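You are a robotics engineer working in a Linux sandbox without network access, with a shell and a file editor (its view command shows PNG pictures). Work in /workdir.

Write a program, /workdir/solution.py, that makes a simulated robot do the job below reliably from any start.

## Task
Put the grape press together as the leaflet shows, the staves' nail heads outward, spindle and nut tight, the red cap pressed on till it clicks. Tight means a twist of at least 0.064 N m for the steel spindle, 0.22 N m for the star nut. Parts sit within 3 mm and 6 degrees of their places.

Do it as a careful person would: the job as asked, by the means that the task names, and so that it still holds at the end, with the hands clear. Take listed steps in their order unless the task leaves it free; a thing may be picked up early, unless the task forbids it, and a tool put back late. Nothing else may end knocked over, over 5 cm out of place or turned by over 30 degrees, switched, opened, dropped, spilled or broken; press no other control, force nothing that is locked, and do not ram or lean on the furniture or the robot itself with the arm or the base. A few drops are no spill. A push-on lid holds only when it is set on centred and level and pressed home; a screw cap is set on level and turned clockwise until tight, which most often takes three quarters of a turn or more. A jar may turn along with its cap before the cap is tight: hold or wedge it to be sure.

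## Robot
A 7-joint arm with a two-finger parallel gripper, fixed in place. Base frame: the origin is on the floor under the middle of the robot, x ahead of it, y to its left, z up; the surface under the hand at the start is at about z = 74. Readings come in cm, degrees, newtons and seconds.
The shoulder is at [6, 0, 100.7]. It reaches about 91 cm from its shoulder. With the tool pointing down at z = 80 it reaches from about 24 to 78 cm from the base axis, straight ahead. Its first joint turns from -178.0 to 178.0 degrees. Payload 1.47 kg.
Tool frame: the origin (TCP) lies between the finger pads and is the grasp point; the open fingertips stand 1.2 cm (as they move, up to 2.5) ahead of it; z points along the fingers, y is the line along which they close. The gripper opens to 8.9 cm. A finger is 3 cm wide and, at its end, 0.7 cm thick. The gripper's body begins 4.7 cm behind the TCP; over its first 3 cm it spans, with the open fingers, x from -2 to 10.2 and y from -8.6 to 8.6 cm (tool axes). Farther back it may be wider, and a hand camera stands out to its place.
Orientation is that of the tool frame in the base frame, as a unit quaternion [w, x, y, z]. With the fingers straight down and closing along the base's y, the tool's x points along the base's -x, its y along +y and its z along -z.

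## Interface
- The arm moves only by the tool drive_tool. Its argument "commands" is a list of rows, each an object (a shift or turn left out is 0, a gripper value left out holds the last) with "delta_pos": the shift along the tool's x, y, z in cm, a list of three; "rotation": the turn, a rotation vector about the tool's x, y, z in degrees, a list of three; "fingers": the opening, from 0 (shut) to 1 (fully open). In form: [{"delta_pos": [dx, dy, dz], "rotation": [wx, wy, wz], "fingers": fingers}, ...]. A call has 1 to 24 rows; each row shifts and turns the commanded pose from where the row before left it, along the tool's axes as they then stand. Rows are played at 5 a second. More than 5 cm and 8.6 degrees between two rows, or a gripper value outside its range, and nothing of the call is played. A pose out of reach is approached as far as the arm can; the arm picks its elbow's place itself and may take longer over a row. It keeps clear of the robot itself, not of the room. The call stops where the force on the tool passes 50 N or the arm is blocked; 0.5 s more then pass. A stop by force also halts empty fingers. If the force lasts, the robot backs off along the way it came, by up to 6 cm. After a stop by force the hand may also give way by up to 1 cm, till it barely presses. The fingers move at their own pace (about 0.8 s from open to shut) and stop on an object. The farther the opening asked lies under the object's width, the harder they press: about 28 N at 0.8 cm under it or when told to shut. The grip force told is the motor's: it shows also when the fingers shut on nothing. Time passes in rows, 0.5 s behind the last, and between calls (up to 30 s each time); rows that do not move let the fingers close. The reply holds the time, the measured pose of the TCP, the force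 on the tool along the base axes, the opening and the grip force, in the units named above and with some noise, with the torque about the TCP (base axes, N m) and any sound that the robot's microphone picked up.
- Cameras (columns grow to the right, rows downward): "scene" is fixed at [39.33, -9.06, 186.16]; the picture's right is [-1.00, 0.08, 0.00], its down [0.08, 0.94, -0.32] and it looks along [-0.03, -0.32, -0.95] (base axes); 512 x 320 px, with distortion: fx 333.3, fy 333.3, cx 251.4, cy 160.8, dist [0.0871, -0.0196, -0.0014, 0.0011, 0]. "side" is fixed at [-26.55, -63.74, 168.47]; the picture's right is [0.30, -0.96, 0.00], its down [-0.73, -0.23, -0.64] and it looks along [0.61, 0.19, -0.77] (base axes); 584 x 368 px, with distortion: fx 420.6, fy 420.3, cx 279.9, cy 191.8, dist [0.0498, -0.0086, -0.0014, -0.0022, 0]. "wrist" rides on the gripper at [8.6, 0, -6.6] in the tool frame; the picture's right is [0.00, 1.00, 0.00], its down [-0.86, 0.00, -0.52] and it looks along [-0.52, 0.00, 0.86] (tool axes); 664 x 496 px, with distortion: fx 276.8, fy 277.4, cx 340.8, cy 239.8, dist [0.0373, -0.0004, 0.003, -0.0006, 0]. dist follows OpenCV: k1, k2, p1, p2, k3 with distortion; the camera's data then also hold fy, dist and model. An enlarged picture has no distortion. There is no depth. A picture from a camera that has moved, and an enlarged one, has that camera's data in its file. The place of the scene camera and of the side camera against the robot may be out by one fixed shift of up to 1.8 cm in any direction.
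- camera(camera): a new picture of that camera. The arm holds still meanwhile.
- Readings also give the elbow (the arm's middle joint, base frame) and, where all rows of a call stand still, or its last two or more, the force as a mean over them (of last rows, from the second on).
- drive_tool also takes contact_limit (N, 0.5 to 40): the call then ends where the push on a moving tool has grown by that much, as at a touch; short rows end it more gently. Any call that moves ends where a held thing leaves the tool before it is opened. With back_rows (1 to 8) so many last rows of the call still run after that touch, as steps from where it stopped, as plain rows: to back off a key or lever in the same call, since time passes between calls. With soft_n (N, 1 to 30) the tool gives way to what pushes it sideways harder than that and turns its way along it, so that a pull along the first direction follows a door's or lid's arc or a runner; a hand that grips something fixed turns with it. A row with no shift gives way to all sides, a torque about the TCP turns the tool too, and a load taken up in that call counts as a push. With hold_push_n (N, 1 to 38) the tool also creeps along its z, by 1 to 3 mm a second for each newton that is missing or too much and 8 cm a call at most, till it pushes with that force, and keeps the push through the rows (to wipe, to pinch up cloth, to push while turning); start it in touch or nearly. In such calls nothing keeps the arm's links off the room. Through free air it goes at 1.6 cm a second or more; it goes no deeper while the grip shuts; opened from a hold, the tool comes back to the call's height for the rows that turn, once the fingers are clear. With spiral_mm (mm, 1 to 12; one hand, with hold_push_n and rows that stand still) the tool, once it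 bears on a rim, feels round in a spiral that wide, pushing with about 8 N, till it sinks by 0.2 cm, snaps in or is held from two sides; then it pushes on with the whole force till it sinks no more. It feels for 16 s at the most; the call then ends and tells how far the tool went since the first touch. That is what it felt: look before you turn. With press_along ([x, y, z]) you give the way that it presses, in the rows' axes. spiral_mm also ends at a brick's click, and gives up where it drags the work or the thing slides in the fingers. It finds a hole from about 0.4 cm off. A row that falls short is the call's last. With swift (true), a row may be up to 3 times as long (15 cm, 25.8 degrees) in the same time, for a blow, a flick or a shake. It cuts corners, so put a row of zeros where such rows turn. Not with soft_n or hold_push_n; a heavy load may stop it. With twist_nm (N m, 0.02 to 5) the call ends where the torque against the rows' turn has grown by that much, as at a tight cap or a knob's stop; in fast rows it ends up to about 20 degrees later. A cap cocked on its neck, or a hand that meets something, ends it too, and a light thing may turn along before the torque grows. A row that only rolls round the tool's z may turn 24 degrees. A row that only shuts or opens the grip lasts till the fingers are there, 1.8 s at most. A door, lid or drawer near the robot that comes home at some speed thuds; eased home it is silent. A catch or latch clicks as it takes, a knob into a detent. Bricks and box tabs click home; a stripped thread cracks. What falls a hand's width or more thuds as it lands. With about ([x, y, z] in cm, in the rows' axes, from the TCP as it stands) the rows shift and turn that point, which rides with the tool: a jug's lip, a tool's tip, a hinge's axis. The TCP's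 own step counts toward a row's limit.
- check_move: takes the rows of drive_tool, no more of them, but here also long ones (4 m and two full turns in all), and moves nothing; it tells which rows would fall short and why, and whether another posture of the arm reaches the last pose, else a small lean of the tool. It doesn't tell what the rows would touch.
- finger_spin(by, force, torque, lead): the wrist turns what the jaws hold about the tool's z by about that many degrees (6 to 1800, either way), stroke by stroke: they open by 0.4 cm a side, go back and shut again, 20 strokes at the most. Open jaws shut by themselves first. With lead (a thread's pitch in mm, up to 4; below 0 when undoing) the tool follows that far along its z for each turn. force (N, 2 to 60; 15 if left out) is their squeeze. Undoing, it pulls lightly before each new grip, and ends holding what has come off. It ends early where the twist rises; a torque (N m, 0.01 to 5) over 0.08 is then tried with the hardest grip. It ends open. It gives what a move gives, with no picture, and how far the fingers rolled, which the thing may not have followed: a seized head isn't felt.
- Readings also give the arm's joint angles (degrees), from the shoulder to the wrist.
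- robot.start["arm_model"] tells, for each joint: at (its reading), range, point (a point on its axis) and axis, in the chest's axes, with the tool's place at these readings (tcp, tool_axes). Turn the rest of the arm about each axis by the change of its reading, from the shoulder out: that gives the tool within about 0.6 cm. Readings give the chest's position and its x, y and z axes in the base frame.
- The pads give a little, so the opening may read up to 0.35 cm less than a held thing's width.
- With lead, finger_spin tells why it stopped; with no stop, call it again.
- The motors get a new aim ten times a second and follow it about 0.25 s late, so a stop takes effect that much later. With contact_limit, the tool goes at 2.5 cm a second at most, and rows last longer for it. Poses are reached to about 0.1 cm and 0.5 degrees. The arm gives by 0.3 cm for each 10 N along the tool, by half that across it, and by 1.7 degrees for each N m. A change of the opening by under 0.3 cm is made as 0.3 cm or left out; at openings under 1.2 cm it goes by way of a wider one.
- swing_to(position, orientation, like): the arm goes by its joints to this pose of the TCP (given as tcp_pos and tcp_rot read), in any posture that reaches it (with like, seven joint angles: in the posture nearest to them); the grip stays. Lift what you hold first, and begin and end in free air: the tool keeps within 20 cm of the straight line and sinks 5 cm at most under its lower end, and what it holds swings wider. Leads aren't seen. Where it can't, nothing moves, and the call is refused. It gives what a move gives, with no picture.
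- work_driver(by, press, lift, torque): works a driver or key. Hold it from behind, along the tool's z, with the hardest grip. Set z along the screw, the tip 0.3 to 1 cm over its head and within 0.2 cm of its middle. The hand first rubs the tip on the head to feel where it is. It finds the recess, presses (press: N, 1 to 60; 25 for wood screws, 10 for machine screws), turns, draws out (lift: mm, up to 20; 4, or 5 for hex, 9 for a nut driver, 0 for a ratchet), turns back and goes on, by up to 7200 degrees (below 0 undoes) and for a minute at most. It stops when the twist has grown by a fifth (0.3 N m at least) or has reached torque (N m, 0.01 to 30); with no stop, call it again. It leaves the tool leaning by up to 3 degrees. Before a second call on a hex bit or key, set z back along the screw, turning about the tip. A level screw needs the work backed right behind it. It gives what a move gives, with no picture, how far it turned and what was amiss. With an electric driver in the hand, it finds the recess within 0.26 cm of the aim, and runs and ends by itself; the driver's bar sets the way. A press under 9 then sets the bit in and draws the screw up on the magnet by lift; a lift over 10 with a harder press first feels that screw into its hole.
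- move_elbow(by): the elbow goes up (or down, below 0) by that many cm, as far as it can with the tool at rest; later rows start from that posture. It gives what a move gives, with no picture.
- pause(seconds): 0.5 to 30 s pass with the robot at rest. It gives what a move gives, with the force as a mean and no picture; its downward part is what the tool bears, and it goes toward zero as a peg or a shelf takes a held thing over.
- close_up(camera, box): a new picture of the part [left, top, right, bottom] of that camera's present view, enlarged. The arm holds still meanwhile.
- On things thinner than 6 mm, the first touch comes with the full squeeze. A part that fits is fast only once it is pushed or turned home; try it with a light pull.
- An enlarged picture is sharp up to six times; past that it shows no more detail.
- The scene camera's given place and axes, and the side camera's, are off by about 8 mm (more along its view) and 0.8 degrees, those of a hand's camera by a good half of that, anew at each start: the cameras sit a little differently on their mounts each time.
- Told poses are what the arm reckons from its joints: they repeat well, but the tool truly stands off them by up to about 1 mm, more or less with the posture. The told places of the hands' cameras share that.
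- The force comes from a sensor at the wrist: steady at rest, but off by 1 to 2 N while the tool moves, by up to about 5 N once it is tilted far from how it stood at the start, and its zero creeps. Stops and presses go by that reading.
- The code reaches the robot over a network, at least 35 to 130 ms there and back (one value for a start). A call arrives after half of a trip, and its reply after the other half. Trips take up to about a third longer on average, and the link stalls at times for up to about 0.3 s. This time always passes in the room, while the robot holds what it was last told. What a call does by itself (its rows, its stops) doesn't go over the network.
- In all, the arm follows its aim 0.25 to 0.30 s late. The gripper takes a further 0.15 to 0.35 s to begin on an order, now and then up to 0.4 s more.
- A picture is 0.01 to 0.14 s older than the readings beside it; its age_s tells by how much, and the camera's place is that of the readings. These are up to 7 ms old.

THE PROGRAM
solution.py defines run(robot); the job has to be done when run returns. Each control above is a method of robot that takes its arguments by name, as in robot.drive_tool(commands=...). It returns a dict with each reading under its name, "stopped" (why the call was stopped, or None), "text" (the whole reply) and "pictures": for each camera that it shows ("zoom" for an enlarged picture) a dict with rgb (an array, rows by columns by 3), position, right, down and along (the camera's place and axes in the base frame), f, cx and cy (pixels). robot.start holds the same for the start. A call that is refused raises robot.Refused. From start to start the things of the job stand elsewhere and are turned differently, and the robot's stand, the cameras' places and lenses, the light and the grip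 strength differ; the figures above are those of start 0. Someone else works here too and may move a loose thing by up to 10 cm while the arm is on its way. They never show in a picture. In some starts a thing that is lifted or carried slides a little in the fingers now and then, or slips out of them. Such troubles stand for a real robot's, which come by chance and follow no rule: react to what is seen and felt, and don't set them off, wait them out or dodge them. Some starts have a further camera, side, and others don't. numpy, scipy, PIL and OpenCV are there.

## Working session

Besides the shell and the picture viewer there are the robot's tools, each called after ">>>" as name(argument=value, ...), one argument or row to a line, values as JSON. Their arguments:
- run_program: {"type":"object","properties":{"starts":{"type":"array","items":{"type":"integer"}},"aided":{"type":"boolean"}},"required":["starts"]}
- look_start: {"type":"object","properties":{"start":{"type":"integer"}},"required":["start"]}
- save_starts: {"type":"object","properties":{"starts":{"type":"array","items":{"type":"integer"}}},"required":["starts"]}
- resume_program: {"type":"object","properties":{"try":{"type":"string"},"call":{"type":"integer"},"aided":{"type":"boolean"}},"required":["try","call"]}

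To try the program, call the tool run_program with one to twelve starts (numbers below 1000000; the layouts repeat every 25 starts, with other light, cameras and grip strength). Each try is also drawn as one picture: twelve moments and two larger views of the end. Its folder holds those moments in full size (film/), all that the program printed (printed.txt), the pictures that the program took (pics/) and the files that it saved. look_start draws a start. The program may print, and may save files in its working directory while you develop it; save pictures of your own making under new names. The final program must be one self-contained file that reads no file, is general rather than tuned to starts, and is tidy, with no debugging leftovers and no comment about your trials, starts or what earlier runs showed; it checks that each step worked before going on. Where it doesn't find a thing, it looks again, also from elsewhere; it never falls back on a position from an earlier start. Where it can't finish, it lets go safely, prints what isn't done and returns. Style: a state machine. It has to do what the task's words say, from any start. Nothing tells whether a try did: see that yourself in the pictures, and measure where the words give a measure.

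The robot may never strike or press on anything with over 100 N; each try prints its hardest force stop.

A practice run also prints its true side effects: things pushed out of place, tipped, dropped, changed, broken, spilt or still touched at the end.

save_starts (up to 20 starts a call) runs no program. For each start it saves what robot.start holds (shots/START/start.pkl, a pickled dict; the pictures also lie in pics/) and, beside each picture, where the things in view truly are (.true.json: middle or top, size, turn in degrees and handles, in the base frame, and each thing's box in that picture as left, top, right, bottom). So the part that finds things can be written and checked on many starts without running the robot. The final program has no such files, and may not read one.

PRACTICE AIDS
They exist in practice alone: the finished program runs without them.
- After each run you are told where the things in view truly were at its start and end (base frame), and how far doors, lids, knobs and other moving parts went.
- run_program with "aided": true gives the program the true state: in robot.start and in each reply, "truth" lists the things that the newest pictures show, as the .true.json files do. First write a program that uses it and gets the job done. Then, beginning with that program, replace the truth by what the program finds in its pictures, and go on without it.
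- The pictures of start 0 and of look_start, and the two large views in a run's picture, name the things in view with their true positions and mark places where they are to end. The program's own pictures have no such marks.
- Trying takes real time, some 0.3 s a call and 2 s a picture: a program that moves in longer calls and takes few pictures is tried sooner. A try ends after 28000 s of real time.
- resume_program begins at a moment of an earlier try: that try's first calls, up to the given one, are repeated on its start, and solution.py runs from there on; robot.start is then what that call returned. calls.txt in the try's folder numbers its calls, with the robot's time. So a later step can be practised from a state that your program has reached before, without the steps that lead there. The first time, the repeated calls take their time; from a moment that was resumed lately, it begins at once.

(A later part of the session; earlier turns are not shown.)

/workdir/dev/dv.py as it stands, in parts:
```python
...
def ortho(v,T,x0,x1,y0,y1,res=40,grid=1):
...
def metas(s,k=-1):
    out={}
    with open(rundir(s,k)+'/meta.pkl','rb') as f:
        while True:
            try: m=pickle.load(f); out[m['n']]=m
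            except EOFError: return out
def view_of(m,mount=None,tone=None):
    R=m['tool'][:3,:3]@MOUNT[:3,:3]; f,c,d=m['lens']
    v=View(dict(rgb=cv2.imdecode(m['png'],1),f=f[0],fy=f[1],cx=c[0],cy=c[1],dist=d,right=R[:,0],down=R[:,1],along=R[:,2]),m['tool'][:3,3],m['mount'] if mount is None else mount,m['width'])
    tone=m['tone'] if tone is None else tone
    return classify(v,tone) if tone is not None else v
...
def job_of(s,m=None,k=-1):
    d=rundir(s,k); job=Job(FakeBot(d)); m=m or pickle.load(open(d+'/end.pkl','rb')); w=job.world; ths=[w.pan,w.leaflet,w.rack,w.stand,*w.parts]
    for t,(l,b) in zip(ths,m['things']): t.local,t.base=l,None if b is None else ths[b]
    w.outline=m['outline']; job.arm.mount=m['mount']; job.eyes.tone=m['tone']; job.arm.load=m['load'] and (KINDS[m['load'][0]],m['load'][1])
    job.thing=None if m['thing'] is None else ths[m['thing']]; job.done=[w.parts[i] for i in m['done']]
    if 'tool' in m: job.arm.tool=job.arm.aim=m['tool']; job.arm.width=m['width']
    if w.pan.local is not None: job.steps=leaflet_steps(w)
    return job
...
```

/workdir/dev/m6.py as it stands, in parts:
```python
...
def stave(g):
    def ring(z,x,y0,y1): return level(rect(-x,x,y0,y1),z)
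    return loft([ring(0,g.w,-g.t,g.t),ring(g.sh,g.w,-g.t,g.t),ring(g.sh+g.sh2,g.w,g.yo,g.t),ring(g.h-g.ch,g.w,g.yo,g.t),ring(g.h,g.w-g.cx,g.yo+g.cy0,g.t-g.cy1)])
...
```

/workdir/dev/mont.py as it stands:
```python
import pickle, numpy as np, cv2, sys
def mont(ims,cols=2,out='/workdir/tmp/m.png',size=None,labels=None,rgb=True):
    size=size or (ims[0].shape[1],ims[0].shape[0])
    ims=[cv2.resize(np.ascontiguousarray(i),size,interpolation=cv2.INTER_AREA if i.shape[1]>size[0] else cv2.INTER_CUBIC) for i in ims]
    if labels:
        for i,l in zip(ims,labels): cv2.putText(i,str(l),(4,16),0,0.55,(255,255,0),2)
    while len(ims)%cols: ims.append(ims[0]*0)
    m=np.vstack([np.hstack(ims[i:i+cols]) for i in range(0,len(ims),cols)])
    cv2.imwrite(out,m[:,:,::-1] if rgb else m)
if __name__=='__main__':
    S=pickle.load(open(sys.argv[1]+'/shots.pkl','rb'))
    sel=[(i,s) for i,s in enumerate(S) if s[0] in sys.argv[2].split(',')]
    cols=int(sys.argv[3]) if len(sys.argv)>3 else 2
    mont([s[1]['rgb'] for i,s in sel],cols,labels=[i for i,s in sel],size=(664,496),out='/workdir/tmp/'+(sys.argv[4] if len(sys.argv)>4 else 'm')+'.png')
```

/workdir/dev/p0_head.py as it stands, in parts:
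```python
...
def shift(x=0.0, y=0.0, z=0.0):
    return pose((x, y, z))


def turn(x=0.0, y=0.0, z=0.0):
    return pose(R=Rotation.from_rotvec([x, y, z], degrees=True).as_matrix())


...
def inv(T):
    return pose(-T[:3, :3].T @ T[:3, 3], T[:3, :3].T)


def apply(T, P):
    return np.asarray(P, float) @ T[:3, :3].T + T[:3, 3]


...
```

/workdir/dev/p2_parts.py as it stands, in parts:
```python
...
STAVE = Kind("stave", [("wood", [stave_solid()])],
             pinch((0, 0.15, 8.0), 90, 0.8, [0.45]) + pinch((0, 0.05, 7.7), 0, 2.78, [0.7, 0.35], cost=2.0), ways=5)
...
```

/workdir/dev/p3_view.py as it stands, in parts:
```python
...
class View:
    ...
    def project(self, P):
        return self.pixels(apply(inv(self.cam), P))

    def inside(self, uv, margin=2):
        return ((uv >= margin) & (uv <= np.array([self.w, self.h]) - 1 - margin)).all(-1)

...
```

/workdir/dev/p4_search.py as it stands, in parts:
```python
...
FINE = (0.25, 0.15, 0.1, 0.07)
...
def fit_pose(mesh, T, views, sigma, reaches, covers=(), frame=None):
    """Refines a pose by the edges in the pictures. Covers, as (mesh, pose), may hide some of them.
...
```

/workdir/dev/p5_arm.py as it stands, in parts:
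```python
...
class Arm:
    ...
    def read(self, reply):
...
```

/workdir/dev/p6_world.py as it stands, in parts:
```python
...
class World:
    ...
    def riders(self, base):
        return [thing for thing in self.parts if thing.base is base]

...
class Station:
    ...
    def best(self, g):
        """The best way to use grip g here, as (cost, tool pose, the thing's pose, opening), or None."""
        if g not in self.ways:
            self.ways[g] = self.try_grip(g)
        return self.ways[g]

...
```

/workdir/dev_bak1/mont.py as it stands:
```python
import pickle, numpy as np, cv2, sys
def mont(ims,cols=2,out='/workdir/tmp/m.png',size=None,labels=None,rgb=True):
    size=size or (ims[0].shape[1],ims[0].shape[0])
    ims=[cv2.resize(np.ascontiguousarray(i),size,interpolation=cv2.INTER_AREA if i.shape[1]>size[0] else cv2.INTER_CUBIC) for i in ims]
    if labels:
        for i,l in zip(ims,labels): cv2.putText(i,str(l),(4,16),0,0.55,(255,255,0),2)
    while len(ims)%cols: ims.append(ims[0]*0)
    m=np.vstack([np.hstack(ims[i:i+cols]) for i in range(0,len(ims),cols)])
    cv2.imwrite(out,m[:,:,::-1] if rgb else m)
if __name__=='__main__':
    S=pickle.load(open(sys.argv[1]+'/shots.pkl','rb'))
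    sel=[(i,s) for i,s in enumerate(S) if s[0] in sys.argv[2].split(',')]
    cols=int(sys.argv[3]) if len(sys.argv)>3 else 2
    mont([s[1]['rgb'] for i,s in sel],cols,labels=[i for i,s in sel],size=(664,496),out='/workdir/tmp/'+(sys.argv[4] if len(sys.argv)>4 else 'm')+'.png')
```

```bash
cd /workdir/dev; cat > t22.py <<'E'
from dv import *
ims=[]
for s in (0,3,7,9):
    M=metas(s); best=None
    for n,m in M.items():
        if m['state']!='approach' or m['thing']<14: continue
        job=job_of(s,m); v=view_of(m)
        for t in job.world.riders(job.world.rack):
            e=apply(inv(t.pose),v.cam[:3,3]); q=-e[1]/np.linalg.norm(e)**1.5
            if v.inside(v.project(apply(t.pose,[(0,0,1),(0,0,8)])),20).all() and (best is None or q>best[0]): best=q,v,t.pose
    _,v,T=best; T,sh=fit_pose(STAVE.mesh,T,[v],(.1,.1,.03,1.5,1.5,1.5),FINE)
    im=ortho(v,T@shift(y=-.55)@turn(x=90),-2,2,0,9.5,40); ims.append(im)
    g=cv2.GaussianBlur(im.astype(np.float32).sum(2),(0,0),3)[:,70:90].mean(1); z=9.5-np.arange(len(g))/40
    print(sh,[round(z[i],2) for i in range(100,len(g)-55) if g[i]==g[i-20:i+20].min()])
mont(ims,4)
E
python t22.py; python - <<'E'
import re,glob
v=[]
for d in glob.glob('/workdir/runs/023_start*'):
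    if d.endswith('start0'): continue
    t=open(d+'/log.txt').read()
    v+=[float(x) for x in re.findall(r'approach stave.*\n.*\n.*rack.*\n\s+fit stave r\S+ s(\S+)',t)]
print(sorted(v)[:12])
E
```

```text
0.7214285714285714 [np.float64(5.88), np.float64(3.78)]
0.7520661157024794 [np.float64(5.88), np.float64(4.38), np.float64(2.85)]
0.8260869565217391 [np.float64(5.88), np.float64(2.85)]
0.7520661157024794 [np.float64(5.88), np.float64(4.25), np.float64(2.85)]
[0.65, 0.7, 0.74, 0.79, 0.79, 0.8, 0.8, 0.81, 0.81, 0.81, 0.82, 0.82]
```

```bash
cd /workdir/dev && wc -l p*.py z_dev.py && cat build.sh && cat p0_head.py p1_mesh.py p2_parts.py
```

```text
   71 p0_head.py
  112 p1_mesh.py
  169 p2_parts.py
  152 p3_view.py
  215 p4_search.py
  162 p5_arm.py
  249 p6_world.py
  125 p7_eyes.py
  564 p8_job.py
   67 z_dev.py
 1886 total
#!/bin/bash
cd /workdir/dev
if [ "$1" = final ]; then cat p[0-9]_*.py > ../solution.py; else cat p[0-9]_*.py > ../solution.py; sed "s/__STOP__/${1:-None}/" z_dev.py >> ../solution.py; fi
python -m py_compile ../solution.py && wc -l ../solution.py
"""Assembles the grape press, step by step as its leaflet shows.

Lengths are in cm, angles in degrees, poses are 4x4 matrices in the base frame.
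"""
import cv2
import numpy as np
from scipy import ndimage
from scipy.optimize import least_squares
from scipy.spatial import ConvexHull
from scipy.spatial.transform import Rotation

TABLE = 74.0


# ---------------------------------------------------------------- poses

def pose(p=(0, 0, 0), R=np.eye(3)):
    T = np.eye(4)
    T[:3, :3], T[:3, 3] = R, p
    return T


def shift(x=0.0, y=0.0, z=0.0):
    return pose((x, y, z))


def turn(x=0.0, y=0.0, z=0.0):
    return pose(R=Rotation.from_rotvec([x, y, z], degrees=True).as_matrix())


def flat(x, y, z, yaw=0.0):
    """The pose of a thing that stands upright."""
    return shift(x, y, z) @ turn(z=yaw)


def nudge(d):
    """A small motion from three shifts and a rotation vector."""
    return pose(d[:3], Rotation.from_rotvec(d[3:6], degrees=True).as_matrix())


def inv(T):
    return pose(-T[:3, :3].T @ T[:3, 3], T[:3, :3].T)


def apply(T, P):
    return np.asarray(P, float) @ T[:3, :3].T + T[:3, 3]


def rotvec(T):
    return Rotation.from_matrix(T[:3, :3]).as_rotvec(degrees=True)


def yaw_of(T):
    return np.degrees(np.arctan2(T[1, 0] - T[0, 1], T[0, 0] + T[1, 1]))


def tilt_of(T):
    return np.degrees(np.arccos(np.clip(T[2, 2], -1, 1)))


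def wrap(a, period=360.0):
    return (a + period / 2) % period - period / 2


def unit(v):
    return v / np.maximum(np.linalg.norm(v, axis=-1, keepdims=True), 1e-12)


DOWN = turn(y=180)


# ---------------------------------------------------------------- meshes

def loft(rings, capped=True):
    """A solid through rings of points, each anticlockwise seen from the next ring's side."""
    V = np.concatenate(rings).astype(float)
    n, F = len(rings[0]), []
    for k in range(len(rings) - (1 if capped else 0)):
        a, b = k * n, (k + 1) % len(rings) * n
        for i in range(n):
            j = (i + 1) % n
            F += [(a + i, a + j, b + j), (a + i, b + j, b + i)]
    if capped:
        m, last = len(V), len(V) - n
        V = np.vstack([V, V[:n].mean(0), V[last:].mean(0)])
        F += [(m, (i + 1) % n, i) for i in range(n)]
        F += [(m + 1, last + i, last + (i + 1) % n) for i in range(n)]
    return V, np.array(F)


def level(xy, z):
    return np.c_[np.asarray(xy, float), np.full(len(xy), z)]


def circle(r, n, phase=0.0):
    a = np.radians(phase) + np.arange(n) * 2 * np.pi / n
    return r * np.c_[np.cos(a), np.sin(a)]


def rect(x0, x1, y0, y1):
    return np.array([(x0, y0), (x1, y0), (x1, y1), (x0, y1)], float)


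def prism(xy, z0, z1):
    return loft([level(xy, z0), level(xy, z1)])


def box(x0, x1, y0, y1, z0, z1):
    return prism(rect(x0, x1, y0, y1), z0, z1)


def lathe(profile, n=36, phase=0.0, hollow=False):
    """A turned solid from (radius, height) pairs: up the outside and, if hollow, down the inside."""
    return loft([level(circle(r, n, phase), z) for r, z in profile], capped=not hollow)


def moved(solid, T):
    return apply(T, solid[0]), solid[1]


class Mesh:
    """Triangles with their edges. The solids in `blank` hide other edges but show none."""

    def __init__(self, solids, blank=()):
        self.solids, self.blank = solids, blank
        V, F, sharp_faces = [], [], sum(len(f) for _, f in solids)
        for v, f in list(solids) + list(blank):
            F.append(f + sum(len(w) for w in V))
            V.append(v)
        self.V, self.F = np.vstack(V), np.vstack(F)
        A, B, C = self.V[self.F.T]
        self.N = unit(np.cross(B - A, C - A))
        sides = {}
        for k, f in enumerate(self.F[:sharp_faces].tolist()):
            for i in range(3):
                sides.setdefault((min(f[i], f[i - 1]), max(f[i], f[i - 1])), []).append(k)
        self.E = np.array(list(sides), int).reshape(-1, 2)
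        self.EF = np.array(list(sides.values()), int).reshape(-1, 2)
        self.crease = (self.N[self.EF[:, 0]] * self.N[self.EF[:, 1]]).sum(1) < 0.85

    def edges(self, eye):
        """The edges that show from a point, and which of them are outlines."""
        front = ((eye - self.V[self.F[:, 0]]) * self.N).sum(1) > 0
        a, b = front[self.EF.T]
        keep = (a != b) | (a & b & self.crease)
        return self.E[keep], (a != b)[keep]

    def hides(self, eye, P, margin=0.06):
        """Which of the points the mesh hides from the eye."""
        A, B, C = self.V[self.F.T] - eye
        front = (A * self.N).sum(1) < 0
        A, B, C, N = A[front], B[front], C[front], self.N[front]
        reach = np.linalg.norm(P - eye, axis=1)
        D = (P - eye) / reach[:, None]
        hit = (D @ np.cross(A, B).T <= 0) & (D @ np.cross(B, C).T <= 0) & (D @ np.cross(C, A).T <= 0)
        i, k = np.nonzero(hit)
        depth = (A[k] * N[k]).sum(1) / np.minimum((D[i] * N[k]).sum(1), -1e-9)
        hidden = np.zeros(len(P), bool)
        hidden[i[depth < reach[i] - margin]] = True
        return hidden

    def joined(self, others):
        """One mesh of this and others, given as (mesh, pose)."""
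        return Mesh(self.solids + [moved(solid, T) for mesh, T in others for solid in mesh.solids], self.blank)

    def centre(self):
        """The middle of the volume."""
        A, B, C = self.V[self.F.T]
        volume = (np.cross(A, B) * C).sum(1)
        return volume @ (A + B + C) / 4 / volume.sum()

    def dots(self, gap=0.4):
        """Points spread over the surface."""
        P = [self.V]
        for a, b, c in self.V[self.F]:
            a, b, c = min((a, b, c), (b, c, a), (c, a, b), key=lambda t: -np.linalg.norm(t[1] - t[2]))
            u, v = np.meshgrid(*(np.linspace(0, 1, int(np.linalg.norm(e) / gap) + 2) for e in (b - a, c - a)))
            P.append(a + u[u + v <= 1, None] * (b - a) + v[u + v <= 1, None] * (c - a))
        P = np.vstack(P)
        P = P[np.argsort(-P[:, 2], kind="stable")]
        return P[np.unique(np.round(P / (0.75 * gap)), axis=0, return_index=True)[1]]


# ---------------------------------------------------------------- the things of the job

def tip(width):
    """How far the fingertips stand ahead of the TCP at an opening."""
    return np.sqrt(5.5 ** 2 - (width / 2 - 0.9) ** 2) - 2.99


def hand_boxes(width):
    """The hand and wrist as boxes (x0, x1, y0, y1, z0, z1) in the tool frame."""
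    w, t = width / 2, tip(width)
    finger = [(1.5, 0.7, t - 0.8, t), (1.5, 1.45, t - 7, t - 0.75), (1.2, 2.4, -7, t - 4.4),
              (1.0, 3.5, -7.5, t - 5.2), (0.9, min(5.3, 8.7 - w), -10, t - 5.85)]
    return np.array([(-x, x, *sorted((s * w, s * (w + u))), z0, z1) for x, u, z0, z1 in finger for s in (-1, 1)] + [
        (-2.1, 3.3, -5.2, 5.2, -16, -4.6), (-2.8, 3.3, -5.2, 5.2, -16, -7), (-5.5, -2, -1.7, 1.7, -11.7, -7.8),
        (7.3, 10.9, -1.4, 1.4, -9.5, -5.8), (3, 9, -1.8, 1.8, -16, -9.7), (-5, 5, -5, 5, -36, -14)])


def hand_mesh(width):
    """What the wrist camera sees of the hand, a little larger than it is."""
    return Mesh([], [box(*b[:4] + (-0.1, 0.1, -0.03, 0.03), max(b[4], -8), b[5] + 0.1) for b in hand_boxes(width)[:11]])


def pinch(point, closing, width, depths, tilts=range(-180, 180, 10), cost=0.0):
    """Grips that close along a level axis of a thing, as (tool pose in its frame, width, cost).

    The point lies on the pads, one of the depths behind the fingertips. At tilt 0 the
    fingers point down the thing's z; the first depth is the best.
    """
    grips = []
    for side in (0, 180):
        for tilt in tilts:
            for k, depth in enumerate(depths):
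                for aside in (0, -0.9, 0.9):
                    G = (flat(*point, closing - 90 + side) @ turn(y=tilt) @ DOWN
                         @ shift(aside, 0, depth - tip(width)))
                    grips.append((G, width, cost + abs(tilt) / 40 + 0.5 * k + abs(aside)))
    return grips


class Kind:
    """A sort of thing: its coloured solids, the turns that leave it the same and the grips that hold it."""

    def __init__(self, name, skins, grips=(), fold=1, flips=None, blank=(), ways=1):
        self.name, self.grips, self.colour = name, list(grips), skins[-1][0]
        self.skins = [(colour, Mesh(solids)) for colour, solids in skins]
        self.mesh = Mesh([solid for _, solids in skins for solid in solids], blank)
        self.dots, self.centre = self.mesh.dots(), self.mesh.centre()
        self.bounds = np.c_[self.mesh.V.min(0), self.mesh.V.max(0)].reshape(1, 6)
        self.radius = np.linalg.norm(self.mesh.V - self.centre, axis=1).max()
        self.round = fold == 0
        self.same = [turn(z=a) for a in np.arange(0, 360, 360 / (fold or 18))]
        if flips is not None:
            self.same += [S @ shift(z=flips) @ turn(x=180) for S in self.same]
        self.rests = [self.resting(np.array([0, 0, -1.0]))] if ways == 1 else self.find_rests()[:ways]

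    def resting(self, down):
        """The pose on the level z = 0, its middle over the origin, with that direction down."""
        axis = np.cross(down, (0, 0, -1))
        angle = np.degrees(np.arccos(np.clip(-down[2], -1, 1)))
        T = turn(*(unit(axis) * angle)) if np.linalg.norm(axis) > 1e-6 else turn(x=angle)
        return shift(*-apply(T, self.centre)[:2], -apply(T, self.mesh.V)[:, 2].min()) @ T

    def find_rests(self):
        """The different ways in which it can lie on a level, upright first and then the lowest."""
        planes = ConvexHull(self.mesh.V).equations
        normals, heights = planes[:, :3], -(planes[:, :3] @ self.centre + planes[:, 3])
        feet = self.centre + normals * heights[:, None]
        steady = (feet @ normals.T + planes[:, 3]).max(1) < 1e-5
        downs = []
        for n in normals[steady][np.argsort(normals[steady, 2])]:
            if all(max(n @ S[:3, :3] @ d for S in self.same) < 0.97 for d in downs):
                downs.append(n)
        rests = [self.resting(n) for n in downs]
        return rests[:1] + sorted(rests[1:], key=lambda T: apply(T, self.centre)[2])

    def offset(self, T, goal):
        """How far a pose is from a goal, in cm and degrees, and the like goal that is nearest."""
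        if self.round:
            likes = [goal @ S @ turn(z=yaw_of(inv(goal @ S) @ T)) for S in self.same[::18]]
        else:
            likes = [goal @ S for S in self.same]
        angles = [np.linalg.norm(rotvec(inv(G) @ T)) for G in likes]
        G = likes[int(np.argmin(angles))]
        return np.linalg.norm(apply(T, self.centre) - apply(G, self.centre)), min(angles), G


def around(solid, count, phase=0.0):
    return [moved(solid, turn(z=phase + 360 * k / count)) for k in range(count)]


def tube(outer, inner, z0, z1, n=36, phase=0.0):
    return lathe([(outer, z0), (outer, z1), (inner, z1), (inner, z0)], n, phase, hollow=True)


def stave_solid(foot=0.0):
    sections = [(foot, 1.39, -0.55), (7.2, 1.39, -0.55), (7.22, 1.39, -0.25), (8.5, 1.39, -0.25), (8.8, 1.21, 0.0)]
    return loft([level(rect(-x, x, y, 0.55), z) for z, x, y in sections])


def pan_kind():
    def ten_sided(profile):
        return lathe([(a / np.cos(np.pi / 10), z) for a, z in profile], 10, hollow=True)

    def wedge(inset, z):
        return level([(5.4, inset - 0.244), (6.565, inset - 0.623), (6.565, 0.623 - inset), (5.4, 0.244 - inset)], z)

    lug, hole = rect(8.5, 11.75, -1.3, 1.3), rect(9.85, 11.15, -0.65, 0.65)
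    red = [tube(9.19, 8.665, 6.3, 8.18, 24, 7.5), tube(8.6, 0.53, 6.4, 7.0, 24, 7.5),
           ten_sided([(5.19, 6.9), (5.19, 8.44), (5.04, 8.6), (4.77, 8.6), (4.77, 6.9)]),
           ten_sided([(6.74, 6.9), (6.74, 8.6), (6.52, 8.6), (6.37, 8.44), (6.37, 6.9)]),
           loft([level(lug, 4.1), level(lug, 6.05), level(hole, 6.05), level(hole, 4.1)], capped=False),
           *around(loft([wedge(0, 6.9), wedge(0, 8.44), wedge(0.15, 8.6)]), 10)]
    base = [box(-9.93, 19.74, -9.76, 9.76, 0, 1.0), moved(tube(2.75, 2.41, 0.95, 1.68, 32), shift(15.97)),
            *around(moved(lathe([(0.5, 1.5), (0.5, 2.1)], 12), shift(10.97)), 4, 45)]
    legs = around(loft([level(rect(9, 10.4, -0.9, 0.9), 1.2), level(rect(6.5, 8.5, -0.9, 0.9), 6.4)]), 4, 45)
    grips = [grip for a in (-90, -54, 54, 90)
             for grip in pinch((*circle(5.755, 1, a)[0], 8.1), a, 1.97, [0.4], (0,), abs(a) / 100)[::3]]
    return Kind("pan", [("wood", base), ("red", red)], grips, blank=legs)


def rack_kind(slots):
    """The rack, with staves in the given slots."""
    return Kind("rack", [("wood", [box(-5.5, 5.5, -17, 12, 0, 2.05)] + [moved(stave_solid(1.2), S) for S in slots])])


def board_kind():
    arc = np.radians(np.linspace(1.7, 178.3, 19))
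    outline = np.vstack([5.07 * np.c_[np.cos(arc), np.sin(arc)], [(-1.25, 0.15), (-1.25, 1.26), (1.25, 1.26), (1.25, 0.15)]])
    solids = [prism(outline, 0, 1.13), box(-1.98, 1.98, 1.6, 3.0, 1.11, 7.98)]
    grips = pinch((0, 2.3, 7.2), 0, 3.96, [0.8]) + pinch((0, 2.3, 7.2), 90, 1.4, [0.8], cost=0.6)
    return Kind("pressing board", [("wood", solids)], grips + pinch((0, 2.3, 5.5), 0, 3.96, [0.6], cost=2), ways=3)


def spout_kind():
    peg = loft([level(rect(-r, r, -r, r), z) for r, z in ((0.42, -1.75), (0.6, -1.55), (0.6, 0.05))])
    solids = [box(-1, 4.6, -1.25, 1.25, 0, 0.29), peg, *around(box(-2.8, 2.8, 1.01, 1.25, 0.28, 1.46), 2)]
    solids[2:] = [moved(wall, shift(1.8)) for wall in solids[2:]]
    grips = (pinch((3.1, 0, 0.75), 90, 2.5, [0.7, 0.35], cost=0.2) + pinch((1.9, 0, 0.75), 90, 2.5, [0.7, 0.35])
             + pinch((1.8, 0, 0.5), 0, 5.6, [0.6, 0.25, -0.1], cost=1.5))
    return Kind("spout", [("grey", solids)], grips, ways=6)


SLOTS = [flat(x, y, 0.8) for y in (-10, -5, 0, 5, 10) for x in (-2.5, 2.5)]
PAN = pan_kind()
RACK = rack_kind([])
STAND = Kind("stand", [("wood", [lathe([(3.0, 0), (3.0, 1.63)]), lathe([(1.2, 1.6), (1.2, 4.53)], 24)])], fold=0)
LEAFLET = Kind("leaflet", [("paper", [
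    loft([level(rect(x, x + 8, 15.5 * u - 0.5, 22 - 5 * u), 27.5 * u) for u in np.linspace(0, 1, 5)]) for x in range(-24, 24, 8)])])
SPINDLE = Kind("spindle", [("grey", [lathe([(0.42, 0), (0.5, 0.1), (0.5, 1.0), (0.6, 1.02), (0.6, 15.05), (0.48, 15.2)], 20)])],
               pinch((0, 0, 12.2), 0, 1.2, [1.5], (0,)) + pinch((0, 0, 13.6), 0, 1.2, [1.0], cost=1.0), fold=0, ways=2)
GRID = Kind("drain grid", [("white", [lathe([(4.7, 0), (4.7, 1.6)], 48), tube(1.1, 0.65, 1.55, 3.4, 24)])],
            pinch((0, 0, 2.8), 0, 2.2, [0.55, 0.3], range(-180, 180, 6)), fold=0, ways=3)
STAVE = Kind("stave", [("wood", [stave_solid()])],
             pinch((0, 0.15, 8.0), 90, 0.8, [0.45]) + pinch((0, 0.05, 7.7), 0, 2.78, [0.7, 0.35], cost=2.0), ways=5)
HOOP = Kind("hoop", [("black", [tube(6.7, 6.4, 0, 1.38, 48), *around(box(6.5, 9.36, -0.49, 0.49, 0.1, 1.28), 2)])],
            pinch((8.4, 0, 0.7), 90, 1.0, [0.45, 0.2], range(-40, 41, 10)), fold=2, flips=1.38)
BOARD = board_kind()
PLATE = Kind("thrust plate", [("red", [lathe([(2.79, 0), (2.79, 1.0), (0.78, 1.0), (0.66, 0.88), (0.66, 0)], 40, hollow=True)])],
             pinch((0, 0, 0.6), 0, 5.55, [0.42, 0.15], range(-50, 51, 10)), fold=0, flips=1.0)
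NUT = Kind("star nut", [("black", [tube(1.4, 0.65, 0, 2.02, 32), *around(box(1, 2.68, -0.52, 0.52, 0.2, 1.81), 4)])],
           pinch((0, 0, 1.2), 0, 5.4, [0.65, 0.3], range(-50, 51, 10)), fold=4, flips=2.02, ways=2)
CAP = Kind("cap", [("red", [lathe([(1.09, 0), (1.09, 1.39), (0.7, 1.8)], 32)])],
           pinch((0, 0, 0.85), 0, 2.18, [0.55, 0.25]), fold=0, ways=3)
CUP = Kind("cup", [("blue", [lathe([(2.3, 0), (2.69, 2.43), (2.8, 4.42), (2.47, 4.42), (2.0, 0.3)], hollow=True),
                             lathe([(2.1, 0.02), (2.1, 0.3)], 12)])],
           pinch((0, 0, 3.4), 0, 5.55, [0.9, 0.4]), fold=0, ways=3)
SPOUT = spout_kind()
```

```bash
cd /workdir/dev && cat p3_view.py p4_search.py
```

```text
# ---------------------------------------------------------------- pictures and edge fitting

MOUNT = pose((8.64, 0, -6.64), np.array([[0, -0.8557, -0.5175], [1, 0, 0], [0, -0.5175, 0.8557]]))


def fill(points, mesh, eye, shape):
    """A mask of the mesh's triangles that face the eye, its corners being at the given pixels (NaN: out of sight)."""
    mask = np.zeros(shape, np.uint8)
    facing = (((eye - mesh.V[mesh.F[:, 0]]) * mesh.N).sum(1) > 0) & ~np.isnan(points[mesh.F, 0]).any(1)
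    for corners in np.round(np.clip(points[mesh.F[facing]], -4000, 4000) * 16).astype(np.int32):
        cv2.fillConvexPoly(mask, corners, 1, shift=4)
    return mask


class View:
    """A wrist picture with its lens, the tool's pose and the camera's pose."""

    def __init__(self, pic, tcp, mount=MOUNT, opening=8.9):
        self.rgb = pic["rgb"]
        self.soft = cv2.GaussianBlur(np.sqrt(self.rgb.astype(np.float32) + 8) * 16, (0, 0), 0.9)
        self.h, self.w = self.rgb.shape[:2]
        self.f = np.array([pic["f"], pic.get("fy", pic["f"])], float)
        self.c = np.array([pic["cx"], pic["cy"]], float)
        self.dist = np.array(pic.get("dist", np.zeros(5)), float)
        axes = np.array([pic["right"], pic["down"], pic["along"]], float).T
        self.tool = pose(tcp, Rotation.from_matrix(axes @ MOUNT[:3, :3].T).as_matrix())
        self.cam, self.hand, self.colours = self.tool @ mount, hand_mesh(opening), None

    def pixels(self, Q):
        """Pixel places of points given in the camera's axes."""
        xy = Q[..., :2] / np.maximum(Q[..., 2:], 1e-3)
        k1, k2, p1, p2, _ = self.dist
        x, y = np.clip(xy[..., 0], -3, 3), np.clip(xy[..., 1], -3, 3)
        r2 = x * x + y * y
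        g = 1 + k1 * r2 + k2 * np.minimum(r2, 2) ** 2
        xd = x * g + 2 * p1 * x * y + p2 * (r2 + 2 * x * x)
        yd = y * g + 2 * p2 * x * y + p1 * (r2 + 2 * y * y)
        return np.stack([xd, yd], -1) * self.f + self.c

    def project(self, P):
        return self.pixels(apply(inv(self.cam), P))

    def inside(self, uv, margin=2):
        return ((uv >= margin) & (uv <= np.array([self.w, self.h]) - 1 - margin)).all(-1)

    def on_level(self, uv, z):
        """Where the rays through pixels meet the level z."""
        K = np.array([[self.f[0], 0, self.c[0]], [0, self.f[1], self.c[1]], [0, 0, 1]])
        xy = cv2.undistortPoints(np.array(uv, float).reshape(-1, 1, 2), K, self.dist)[:, 0]
        d = np.c_[xy, np.ones(len(xy))] @ self.cam[:3, :3].T
        return self.cam[:3, 3] + d * ((z - self.cam[2, 3]) / np.minimum(d[:, 2:], -1e-3))

    def silhouette(self, mesh, T):
        Q = apply(inv(self.cam) @ T, mesh.V)
        points = np.where(Q[:, 2:] > 0.5, self.pixels(Q), np.nan)
        return fill(points, mesh, apply(inv(T), self.cam[:3, 3]), (self.h, self.w))

    def sample(self, image, uv):
        uv = uv.astype(np.float32)
        return cv2.remap(image, uv[..., 0], uv[..., 1], cv2.INTER_LINEAR, borderMode=cv2.BORDER_REPLICATE)


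class Trace:
    """Points along the visible edges of a mesh in one view, and where the picture shows those edges."""

    def __init__(self, view, mesh, T, covers=(), most=500):
        """T is the mesh's pose in the camera's axes; covers are (mesh, pose) pairs in the same axes."""
        self.view, self.mesh, self.T = view, mesh, T
        eye = inv(T)[:3, 3]
        E, outline = mesh.edges(eye)
        ends = apply(T, mesh.V[E])
        px = view.pixels(ends)
        length = np.linalg.norm(px[:, 1] - px[:, 0], axis=1) * (ends[..., 2].min(1) > 1)
        count = np.ceil(length / max(5.0, length.sum() / (2 * most)) - 0.25).astype(int)
        k = np.repeat(np.arange(len(E)), count)
        t = ((np.arange(len(k)) - np.repeat(np.cumsum(count) - count, count) + 0.5) / count[k])[:, None]
        P = mesh.V[E[k, 0]] * (1 - t) + mesh.V[E[k, 1]] * t
        Q = apply(T, P)
        ok = view.inside(view.pixels(Q), 4)
        ok[ok] = ~mesh.hides(eye, P[ok])
        for other, U in covers:
            ok[ok] = ~other.hides(inv(U)[:3, 3], apply(inv(U), Q[ok]))
        k = k[ok]
        self.E, self.t, self.P, self.outline = E[k], t[ok], P[ok], outline[k]
        self.uv = view.pixels(Q[ok])
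        self.along = unit(px[k, 1] - px[k, 0])
        self.across = self.along[:, ::-1] * (1, -1)
        self.scale = view.f[0] / np.median(Q[ok, 2]) if ok.any() else 1.0

    def search(self, reach):
        """Finds a clear edge within `reach` cm across each point. A long reach trusts the outline most."""
        coarse = reach > 0.3
        self.reach = max(2.5, reach * self.scale)
        n = int(np.ceil(self.reach)) + 2
        self.found, self.weight = self.uv.copy(), np.zeros(len(self.uv))
        if not len(self.uv):
            return self
        steps = np.arange(-n, n + 1)
        line = self.uv[:, None] + steps[None, :, None] * self.across[:, None]
        tone = sum(self.view.sample(self.view.soft, line + s * self.along[:, None]) for s in (-1.5, 0, 1.5)) / 3
        g = np.linalg.norm(tone[:, 2:] - tone[:, :-2], axis=2) / 2
        left, mid, right = g[:, :-2], g[:, 1:-1], g[:, 2:]
        offset = steps[2:-2] + 0.5 * (right - left) / np.maximum(2 * mid - left - right, 1e-6)
        peak = (mid > left) & (mid >= right) & (mid > 1.6)
        strength = np.minimum(mid, 25) if coarse else np.sqrt(np.minimum(mid, 14))
        merit = peak * strength * np.exp((-1 if coarse else -2) * np.clip(offset / self.reach, -3, 3) ** 2)
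        rows, best = np.arange(len(merit)), merit.argmax(1)
        hit = merit[rows, best] > 0
        self.found = self.uv + np.where(hit, offset[rows, best], 0)[:, None] * self.across
        self.weight = hit * np.minimum(mid[rows, best] / 8, 1)
        if coarse:
            view = self.view
            mask = fill(view.pixels(apply(self.T, self.mesh.V)), self.mesh, inv(self.T)[:3, 3], (view.h, view.w))
            inner = view.sample(mask, self.uv[:, None] + self.across[:, None] * np.array([[-3], [3]])).min(1) > 0
            self.weight[inner] *= 0.1
        return self

    def errors(self, T):
        return ((self.view.pixels(apply(T, self.P)) - self.found) * self.across).sum(1)


def fit_edges(sigma, scene, reaches, most=500):
    """Fits parameters, zero at first and spread by sigma, so that meshes match the pictures' edges.

    scene(x) lists (view, mesh, pose in the camera's axes, covers). Returns x, the share of
    matching edge points for each entry, and the spread of x.
    """
    sigma = np.asarray(sigma, float)
    x, free = np.zeros(len(sigma)), np.nonzero(sigma)[0]
    for reach in reaches:
        traces = [Trace(*entry, most=most).search(reach) for entry in scene(x)]
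        weight = np.concatenate([t.weight for t in traces])
        width = np.concatenate([np.full(len(t.weight), max(0.6, t.reach / (2 if reach > 0.3 else 3))) for t in traces])

        def errors(y):
            return np.concatenate([t.errors(entry[2]) for t, entry in zip(traces, scene(y))])

        e = errors(x)
        J = np.stack([(errors(x + 1e-3 * (np.arange(len(x)) == i)) - e) / 1e-3 for i in free], 1)
        step = np.zeros(len(free))
        for _ in range(5):
            w = 0.15 * weight / (1 + ((e + J @ step) / width) ** 2) ** 2 / width ** 2
            H = J.T @ (J * w[:, None]) + np.diag(sigma[free] ** -2.0)
            step = -np.linalg.solve(H, J.T @ (w * e) + x[free] / sigma[free] ** 2)
        x[free] += step
    spread = np.zeros(len(x))
    spread[free] = np.sqrt(np.diag(np.linalg.inv(H)))
    shares = [float(((np.abs(t.errors(entry[2])) < max(1.2, 0.04 * t.scale)) & (t.weight > 0)).sum() / max(len(t.P), 25))
              for t, entry in zip(traces, scene(x))]
    return x, shares, spread


# ---------------------------------------------------------------- finding things by colour and outline

MARKS = np.array([(9, 0, 8), (-9, 0, 8), (0, 9, 8), (0, -9, 8), (0, 0, 0)])
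WIDE = (0.7, 0.5, 0.35, 0.25, 0.15, 0.1)
FINE = (0.25, 0.15, 0.1, 0.07)


def ramp(x, a, b):
    return np.clip((x - a) / (b - a), 0, 1)


def log_colours(view):
    return np.log(cv2.GaussianBlur(view.rgb.astype(np.float32), (0, 0), 1.0) + 8)


def table_tone(views):
    """The table's colour under this light: the greenest large part of the pictures."""
    L = np.vstack([log_colours(view)[20:300:2, ::2].reshape(-1, 3) for view in views])
    green = L @ (-0.5, 1, -0.5)
    return np.median(L[green > np.percentile(green, 65)], 0).astype(np.float32)


def classify(view, tone):
    """How much each pixel looks like each material, and which pixels the hand leaves free."""
    r, g, b = np.moveaxis(log_colours(view) - tone, 2, 0)
    u, v, light = r - g, b - g, (r + g + b) / 3
    warm, cool = u - 0.1, v - 0.12
    green = ramp(u + v, 0.15, 0.07) * ramp(u, 0.2, 0.1) * ramp(u, -0.28, -0.16) * ramp(light, -1.3, -0.9)
    neutral = ramp(np.hypot(warm, cool), 0.26, 0.16) * ramp(u + v, 0.07, 0.15)
    free = 1 - cv2.dilate(view.silhouette(view.hand, view.tool), np.ones((7, 7), np.uint8))
    view.colours = {
        "table": green, "grey": neutral * ramp(light, -1.3, -0.9), "white": neutral * ramp(light, -0.15, 0.15),
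        "paper": neutral * ramp(light, -0.45, -0.15),
        "wood": ramp(u, 0.08, 0.16) * ramp(u, 1.0, 0.75) * ramp(-cool - 0.55 * warm, 0.0, 0.1),
        "red": np.maximum(ramp(warm, 0.06, 0.2) * ramp(-cool - 0.55 * warm, 0.03, -0.05), ramp(u, 0.8, 1.0)),
        "black": ramp(light, -0.45, -0.85) * ramp(np.hypot(warm, cool), 0.6, 0.4) * (1 - 0.6 * green),
        "blue": ramp(cool - warm, 0.2, 0.4) * ramp(v, 0.15, 0.3), "free": free.astype(np.float32)}
    return view


def plane_grid(middle, half, scale, z):
    steps = np.arange(-half, half + 1) / scale
    x, y = np.meshgrid(middle[0] + steps, middle[1] + steps)
    return np.dstack([x, y, np.full_like(x, z)])


def table_outline(views):
    """The corners of the green table top, as far as the pictures show it."""
    grid = plane_grid(np.mean([view.cam[:2, 3] for view in views], 0), 80, 1.0, TABLE)
    green = np.max([view.sample(view.colours["table"], uv) * view.inside(uv)
                    for view in views for uv in [view.project(grid)]], 0) > 0.6
    labels, count = ndimage.label(ndimage.binary_opening(green, iterations=2))
    if not count:
        return None
    sizes = ndimage.sum(green, labels, range(1, count + 1))
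    keep = np.isin(labels, 1 + np.nonzero(sizes > 0.1 * sizes.max())[0])
    return cv2.convexHull(grid[keep, :2].astype(np.float32))


def find_leaflet(views, pan):
    """The pose of the leaflet that stands behind the press, from the line where it meets the table."""
    x, y = np.meshgrid(np.arange(-50, 51) / 2, np.arange(-6, 7) / 2)
    paper = (np.abs(x) < 21.5) & (y > 0)
    kernel = (paper / paper.sum() - ~paper / (~paper).sum()).astype(np.float32)
    grid, best = plane_grid((0, 0), 110, 2.0, 0.3)[50:-50], (0.5, None)
    for yaw in range(-40, 41, 2):
        frame = pan @ flat(10, 22, 0, yaw)
        total, count = np.zeros((2, *grid.shape[:2]), np.float32)
        for view in views:
            uv = view.project(apply(frame, grid))
            seen = view.sample(view.colours["free"], uv) * view.inside(uv)
            total += seen * view.sample(view.colours["paper"] - view.colours["table"], uv)
            count += seen
        score = cv2.filter2D(total / np.maximum(count, 1), -1, kernel, borderType=cv2.BORDER_CONSTANT)
        if score.max() > best[0]:
            best = score.max(), frame @ shift(*grid.reshape(-1, 3)[score.argmax(), :2])
    return best[1]


class Search:
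    """Looks for one kind of thing in pictures by matching its silhouette to the pixels of its colour.

    Things in `known`, as (kind, pose), are blanked out; of the pan and the rack, only what has the same colour.
    """

    def __init__(self, kind, views, known=()):
        self.kind, self.views = kind, views
        self.scale = float(np.clip(28 / kind.radius, 1.5, 7))
        self.free = []
        for view in views:
            taken = np.zeros((view.h, view.w), np.uint8)
            for other, T in known:
                own = np.zeros_like(taken)
                for colour, mesh in other.skins:
                    own[view.silhouette(mesh, T) > 0] = colour == kind.colour or other not in (PAN, RACK)
                taken |= own
            self.free.append(view.colours["free"] * (cv2.dilate(taken, np.ones((5, 5), np.uint8)) == 0))

    def seeds(self, height):
        """Middles of patches of the thing's colour on a level, strongest first."""
        found = []
        for view, free in zip(self.views, self.free):
            small = cv2.resize(view.colours[self.kind.colour] * free, None, fx=0.25, fy=0.25,
                               interpolation=cv2.INTER_AREA)
            size = 0.1 * min(self.kind.radius, 12) * view.f[0] / (view.cam[2, 3] - height)
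            blurred = cv2.GaussianBlur(small, (0, 0), max(size, 0.8))
            rows, cols = np.nonzero((blurred == ndimage.maximum_filter(blurred, 5)) & (blurred > 0.05))
            if len(rows):
                found += zip(blurred[rows, cols], view.on_level(np.c_[cols, rows] * 4 + 1.5, height))
        seeds = []
        for _, p in sorted(found, key=lambda f: -f[0]):
            if all(np.linalg.norm(p - q) > 0.5 * self.kind.radius + 0.5 for q in seeds):
                seeds.append(p)
        return seeds

    def best_views(self, middle):
        """The three pictures, with their free pixels, that show a place best."""
        patch = plane_grid(middle, 4, 4 / self.kind.radius, middle[2])

        def merit(pair):
            uv = pair[0].project(patch)
            shown = (pair[0].sample(pair[1], uv) * pair[0].inside(uv)).mean()
            return shown ** 2 / np.linalg.norm(pair[0].cam[:3, 3] - middle)

        return sorted(zip(self.views, self.free), key=merit)[-3:]

    def match(self, poses, window):
        """For poses with a common middle: the score of each at its best level shift, and the shifted pose."""
        middle, scale = apply(poses[0], self.kind.centre), self.scale
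        half, slack = int((1.5 * self.kind.radius + 1) * scale), int(window * scale)
        grid = plane_grid(middle, half + slack, scale, middle[2])
        band = cv2.getStructuringElement(cv2.MORPH_ELLIPSE, (11, 11))
        gain, seen = np.zeros((2, len(poses), 2 * slack + 1, 2 * slack + 1), np.float32)
        for view, free in self.best_views(middle):
            uv, eye = view.project(grid), view.cam[:3, 3]
            visible = view.sample(free, uv) * view.inside(uv)
            evidence = [view.sample(view.colours[colour], uv) * visible for colour, _ in self.kind.skins]
            for k, T in enumerate(poses):
                covered = np.zeros((2 * half + 1,) * 2, np.uint8)
                for (_, mesh), plane in zip(self.kind.skins[::-1], evidence[::-1]):
                    rays = apply(T, mesh.V) - eye
                    P = eye + rays * (middle[2] - eye[2]) / np.minimum(rays[:, 2:], -1)
                    mask = fill((P - middle)[:, :2] * scale + half, mesh, apply(inv(T), eye), covered.shape) > covered
                    covered |= mask
                    ring = cv2.dilate(mask.astype(np.uint8), band) > covered
                    kernel = (mask / max(mask.sum(), 1) - ring / max(ring.sum(), 1)).astype(np.float32)
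                    gain[k] += cv2.matchTemplate(plane, kernel, cv2.TM_CCORR)
                    seen[k] += cv2.matchTemplate(visible, np.maximum(kernel, 0), cv2.TM_CCORR)
        scores = gain / np.maximum(seen, 0.8 * len(self.kind.skins))
        found = []
        for T, score in zip(poses, scores):
            row, col = np.unravel_index(score.argmax(), score.shape)
            found.append((float(score.max()), shift((col - slack) / scale, (row - slack) / scale) @ T))
        return found

    def around(self, place, rests, window):
        """The best ways of lying near a place on a level, best first, as (score, pose)."""
        found = []
        for rest in rests:
            spins = [0] if self.kind.round and tilt_of(rest) % 179 < 1 else range(0, 360, 12)
            tried = sorted(self.match([flat(*place, a) @ rest for a in spins], window), key=lambda f: -f[0])
            for score, T in tried[:1] + [f for f in tried if self.kind.offset(f[1], tried[0][1])[1] > 60][:1]:
                middle = apply(T, self.kind.centre)
                near = [shift(*middle) @ turn(z=a) @ shift(*-middle) @ T for a in ((-8, -4, 0, 4, 8) if spins != [0] else (0,))]
                found.append(max(self.match(near, 0.15 * self.kind.radius + 0.3), key=lambda f: f[0]))
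        return sorted(found, key=lambda f: -f[0])


def fit_pose(mesh, T, views, sigma, reaches, covers=(), frame=None):
    """Refines a pose by the edges in the pictures. Covers, as (mesh, pose), may hide some of them.

    Sigma is in the axes of `frame`, or in the base axes about the thing's middle.
    Returns the pose and the share of its edges that the pictures bear out.
    """
    frame = shift(*apply(T, mesh.centre())) if frame is None else frame
    local = inv(frame) @ T
    eyes = [inv(view.cam) for view in views]
    hiding = [[(other, eye @ U) for other, U in [(view.hand, view.tool), *covers]] for view, eye in zip(views, eyes)]
    x, shares, _ = fit_edges(sigma, lambda y: [(view, mesh, eye @ frame @ nudge(y) @ local, hidden)
                                               for view, eye, hidden in zip(views, eyes, hiding)], reaches)
    return frame @ nudge(x) @ local, float(np.mean(sorted(shares)[len(shares) // 2:]))


def colour_share(kind, T, view, covers=()):
    """How much of the thing's visible surface has its colour in a picture."""
    P = apply(T, kind.dots[::len(kind.dots) // 400 + 1])
    P = P[view.inside(view.project(P))]
    for other, U in [(view.hand, view.tool), *covers]:
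        P = P[~other.hides(apply(inv(U), view.cam[:3, 3]), apply(inv(U), P))]
    return float(view.sample(view.colours[kind.colour], view.project(P)[None]).mean()) if len(P) > 5 else 0.0


def calibrate(views, pan):
    """The wrist camera's pose on the hand, and the pan's pose, from pictures of the pan."""
    sightings = []
    for view in views:
        start = Search(PAN, [view]).match([pan], 2.5)[0][1]
        ray = unit(apply(start, (0, 0, 7)) - view.cam[:3, 3])
        T, share = max((fit_pose(PAN.mesh, shift(*ray * d) @ start, [view], (1, 1, 1, 0.7, 0.7, 2), WIDE)
                        for d in (-1.4, -0.7, 0, 0.7, 1.4)), key=lambda f: f[1])
        if share > 0.62:
            sightings.append((view.tool, apply(inv(view.cam) @ T, MARKS)))

    if len(sightings) < 4:
        return None

    def errors(x):
        marks = apply(pan @ flat(x[6], x[7], 0, x[8]), MARKS)
        gaps = [apply(tool @ MOUNT @ nudge(x), seen) - marks for tool, seen in sightings]
        return np.r_[np.ravel(gaps) / 0.08, x[:6] / 0.5]

    x = least_squares(errors, np.zeros(9), loss="soft_l1").x
    return MOUNT @ nudge(x), pan @ flat(x[6], x[7], 0, x[8])
```

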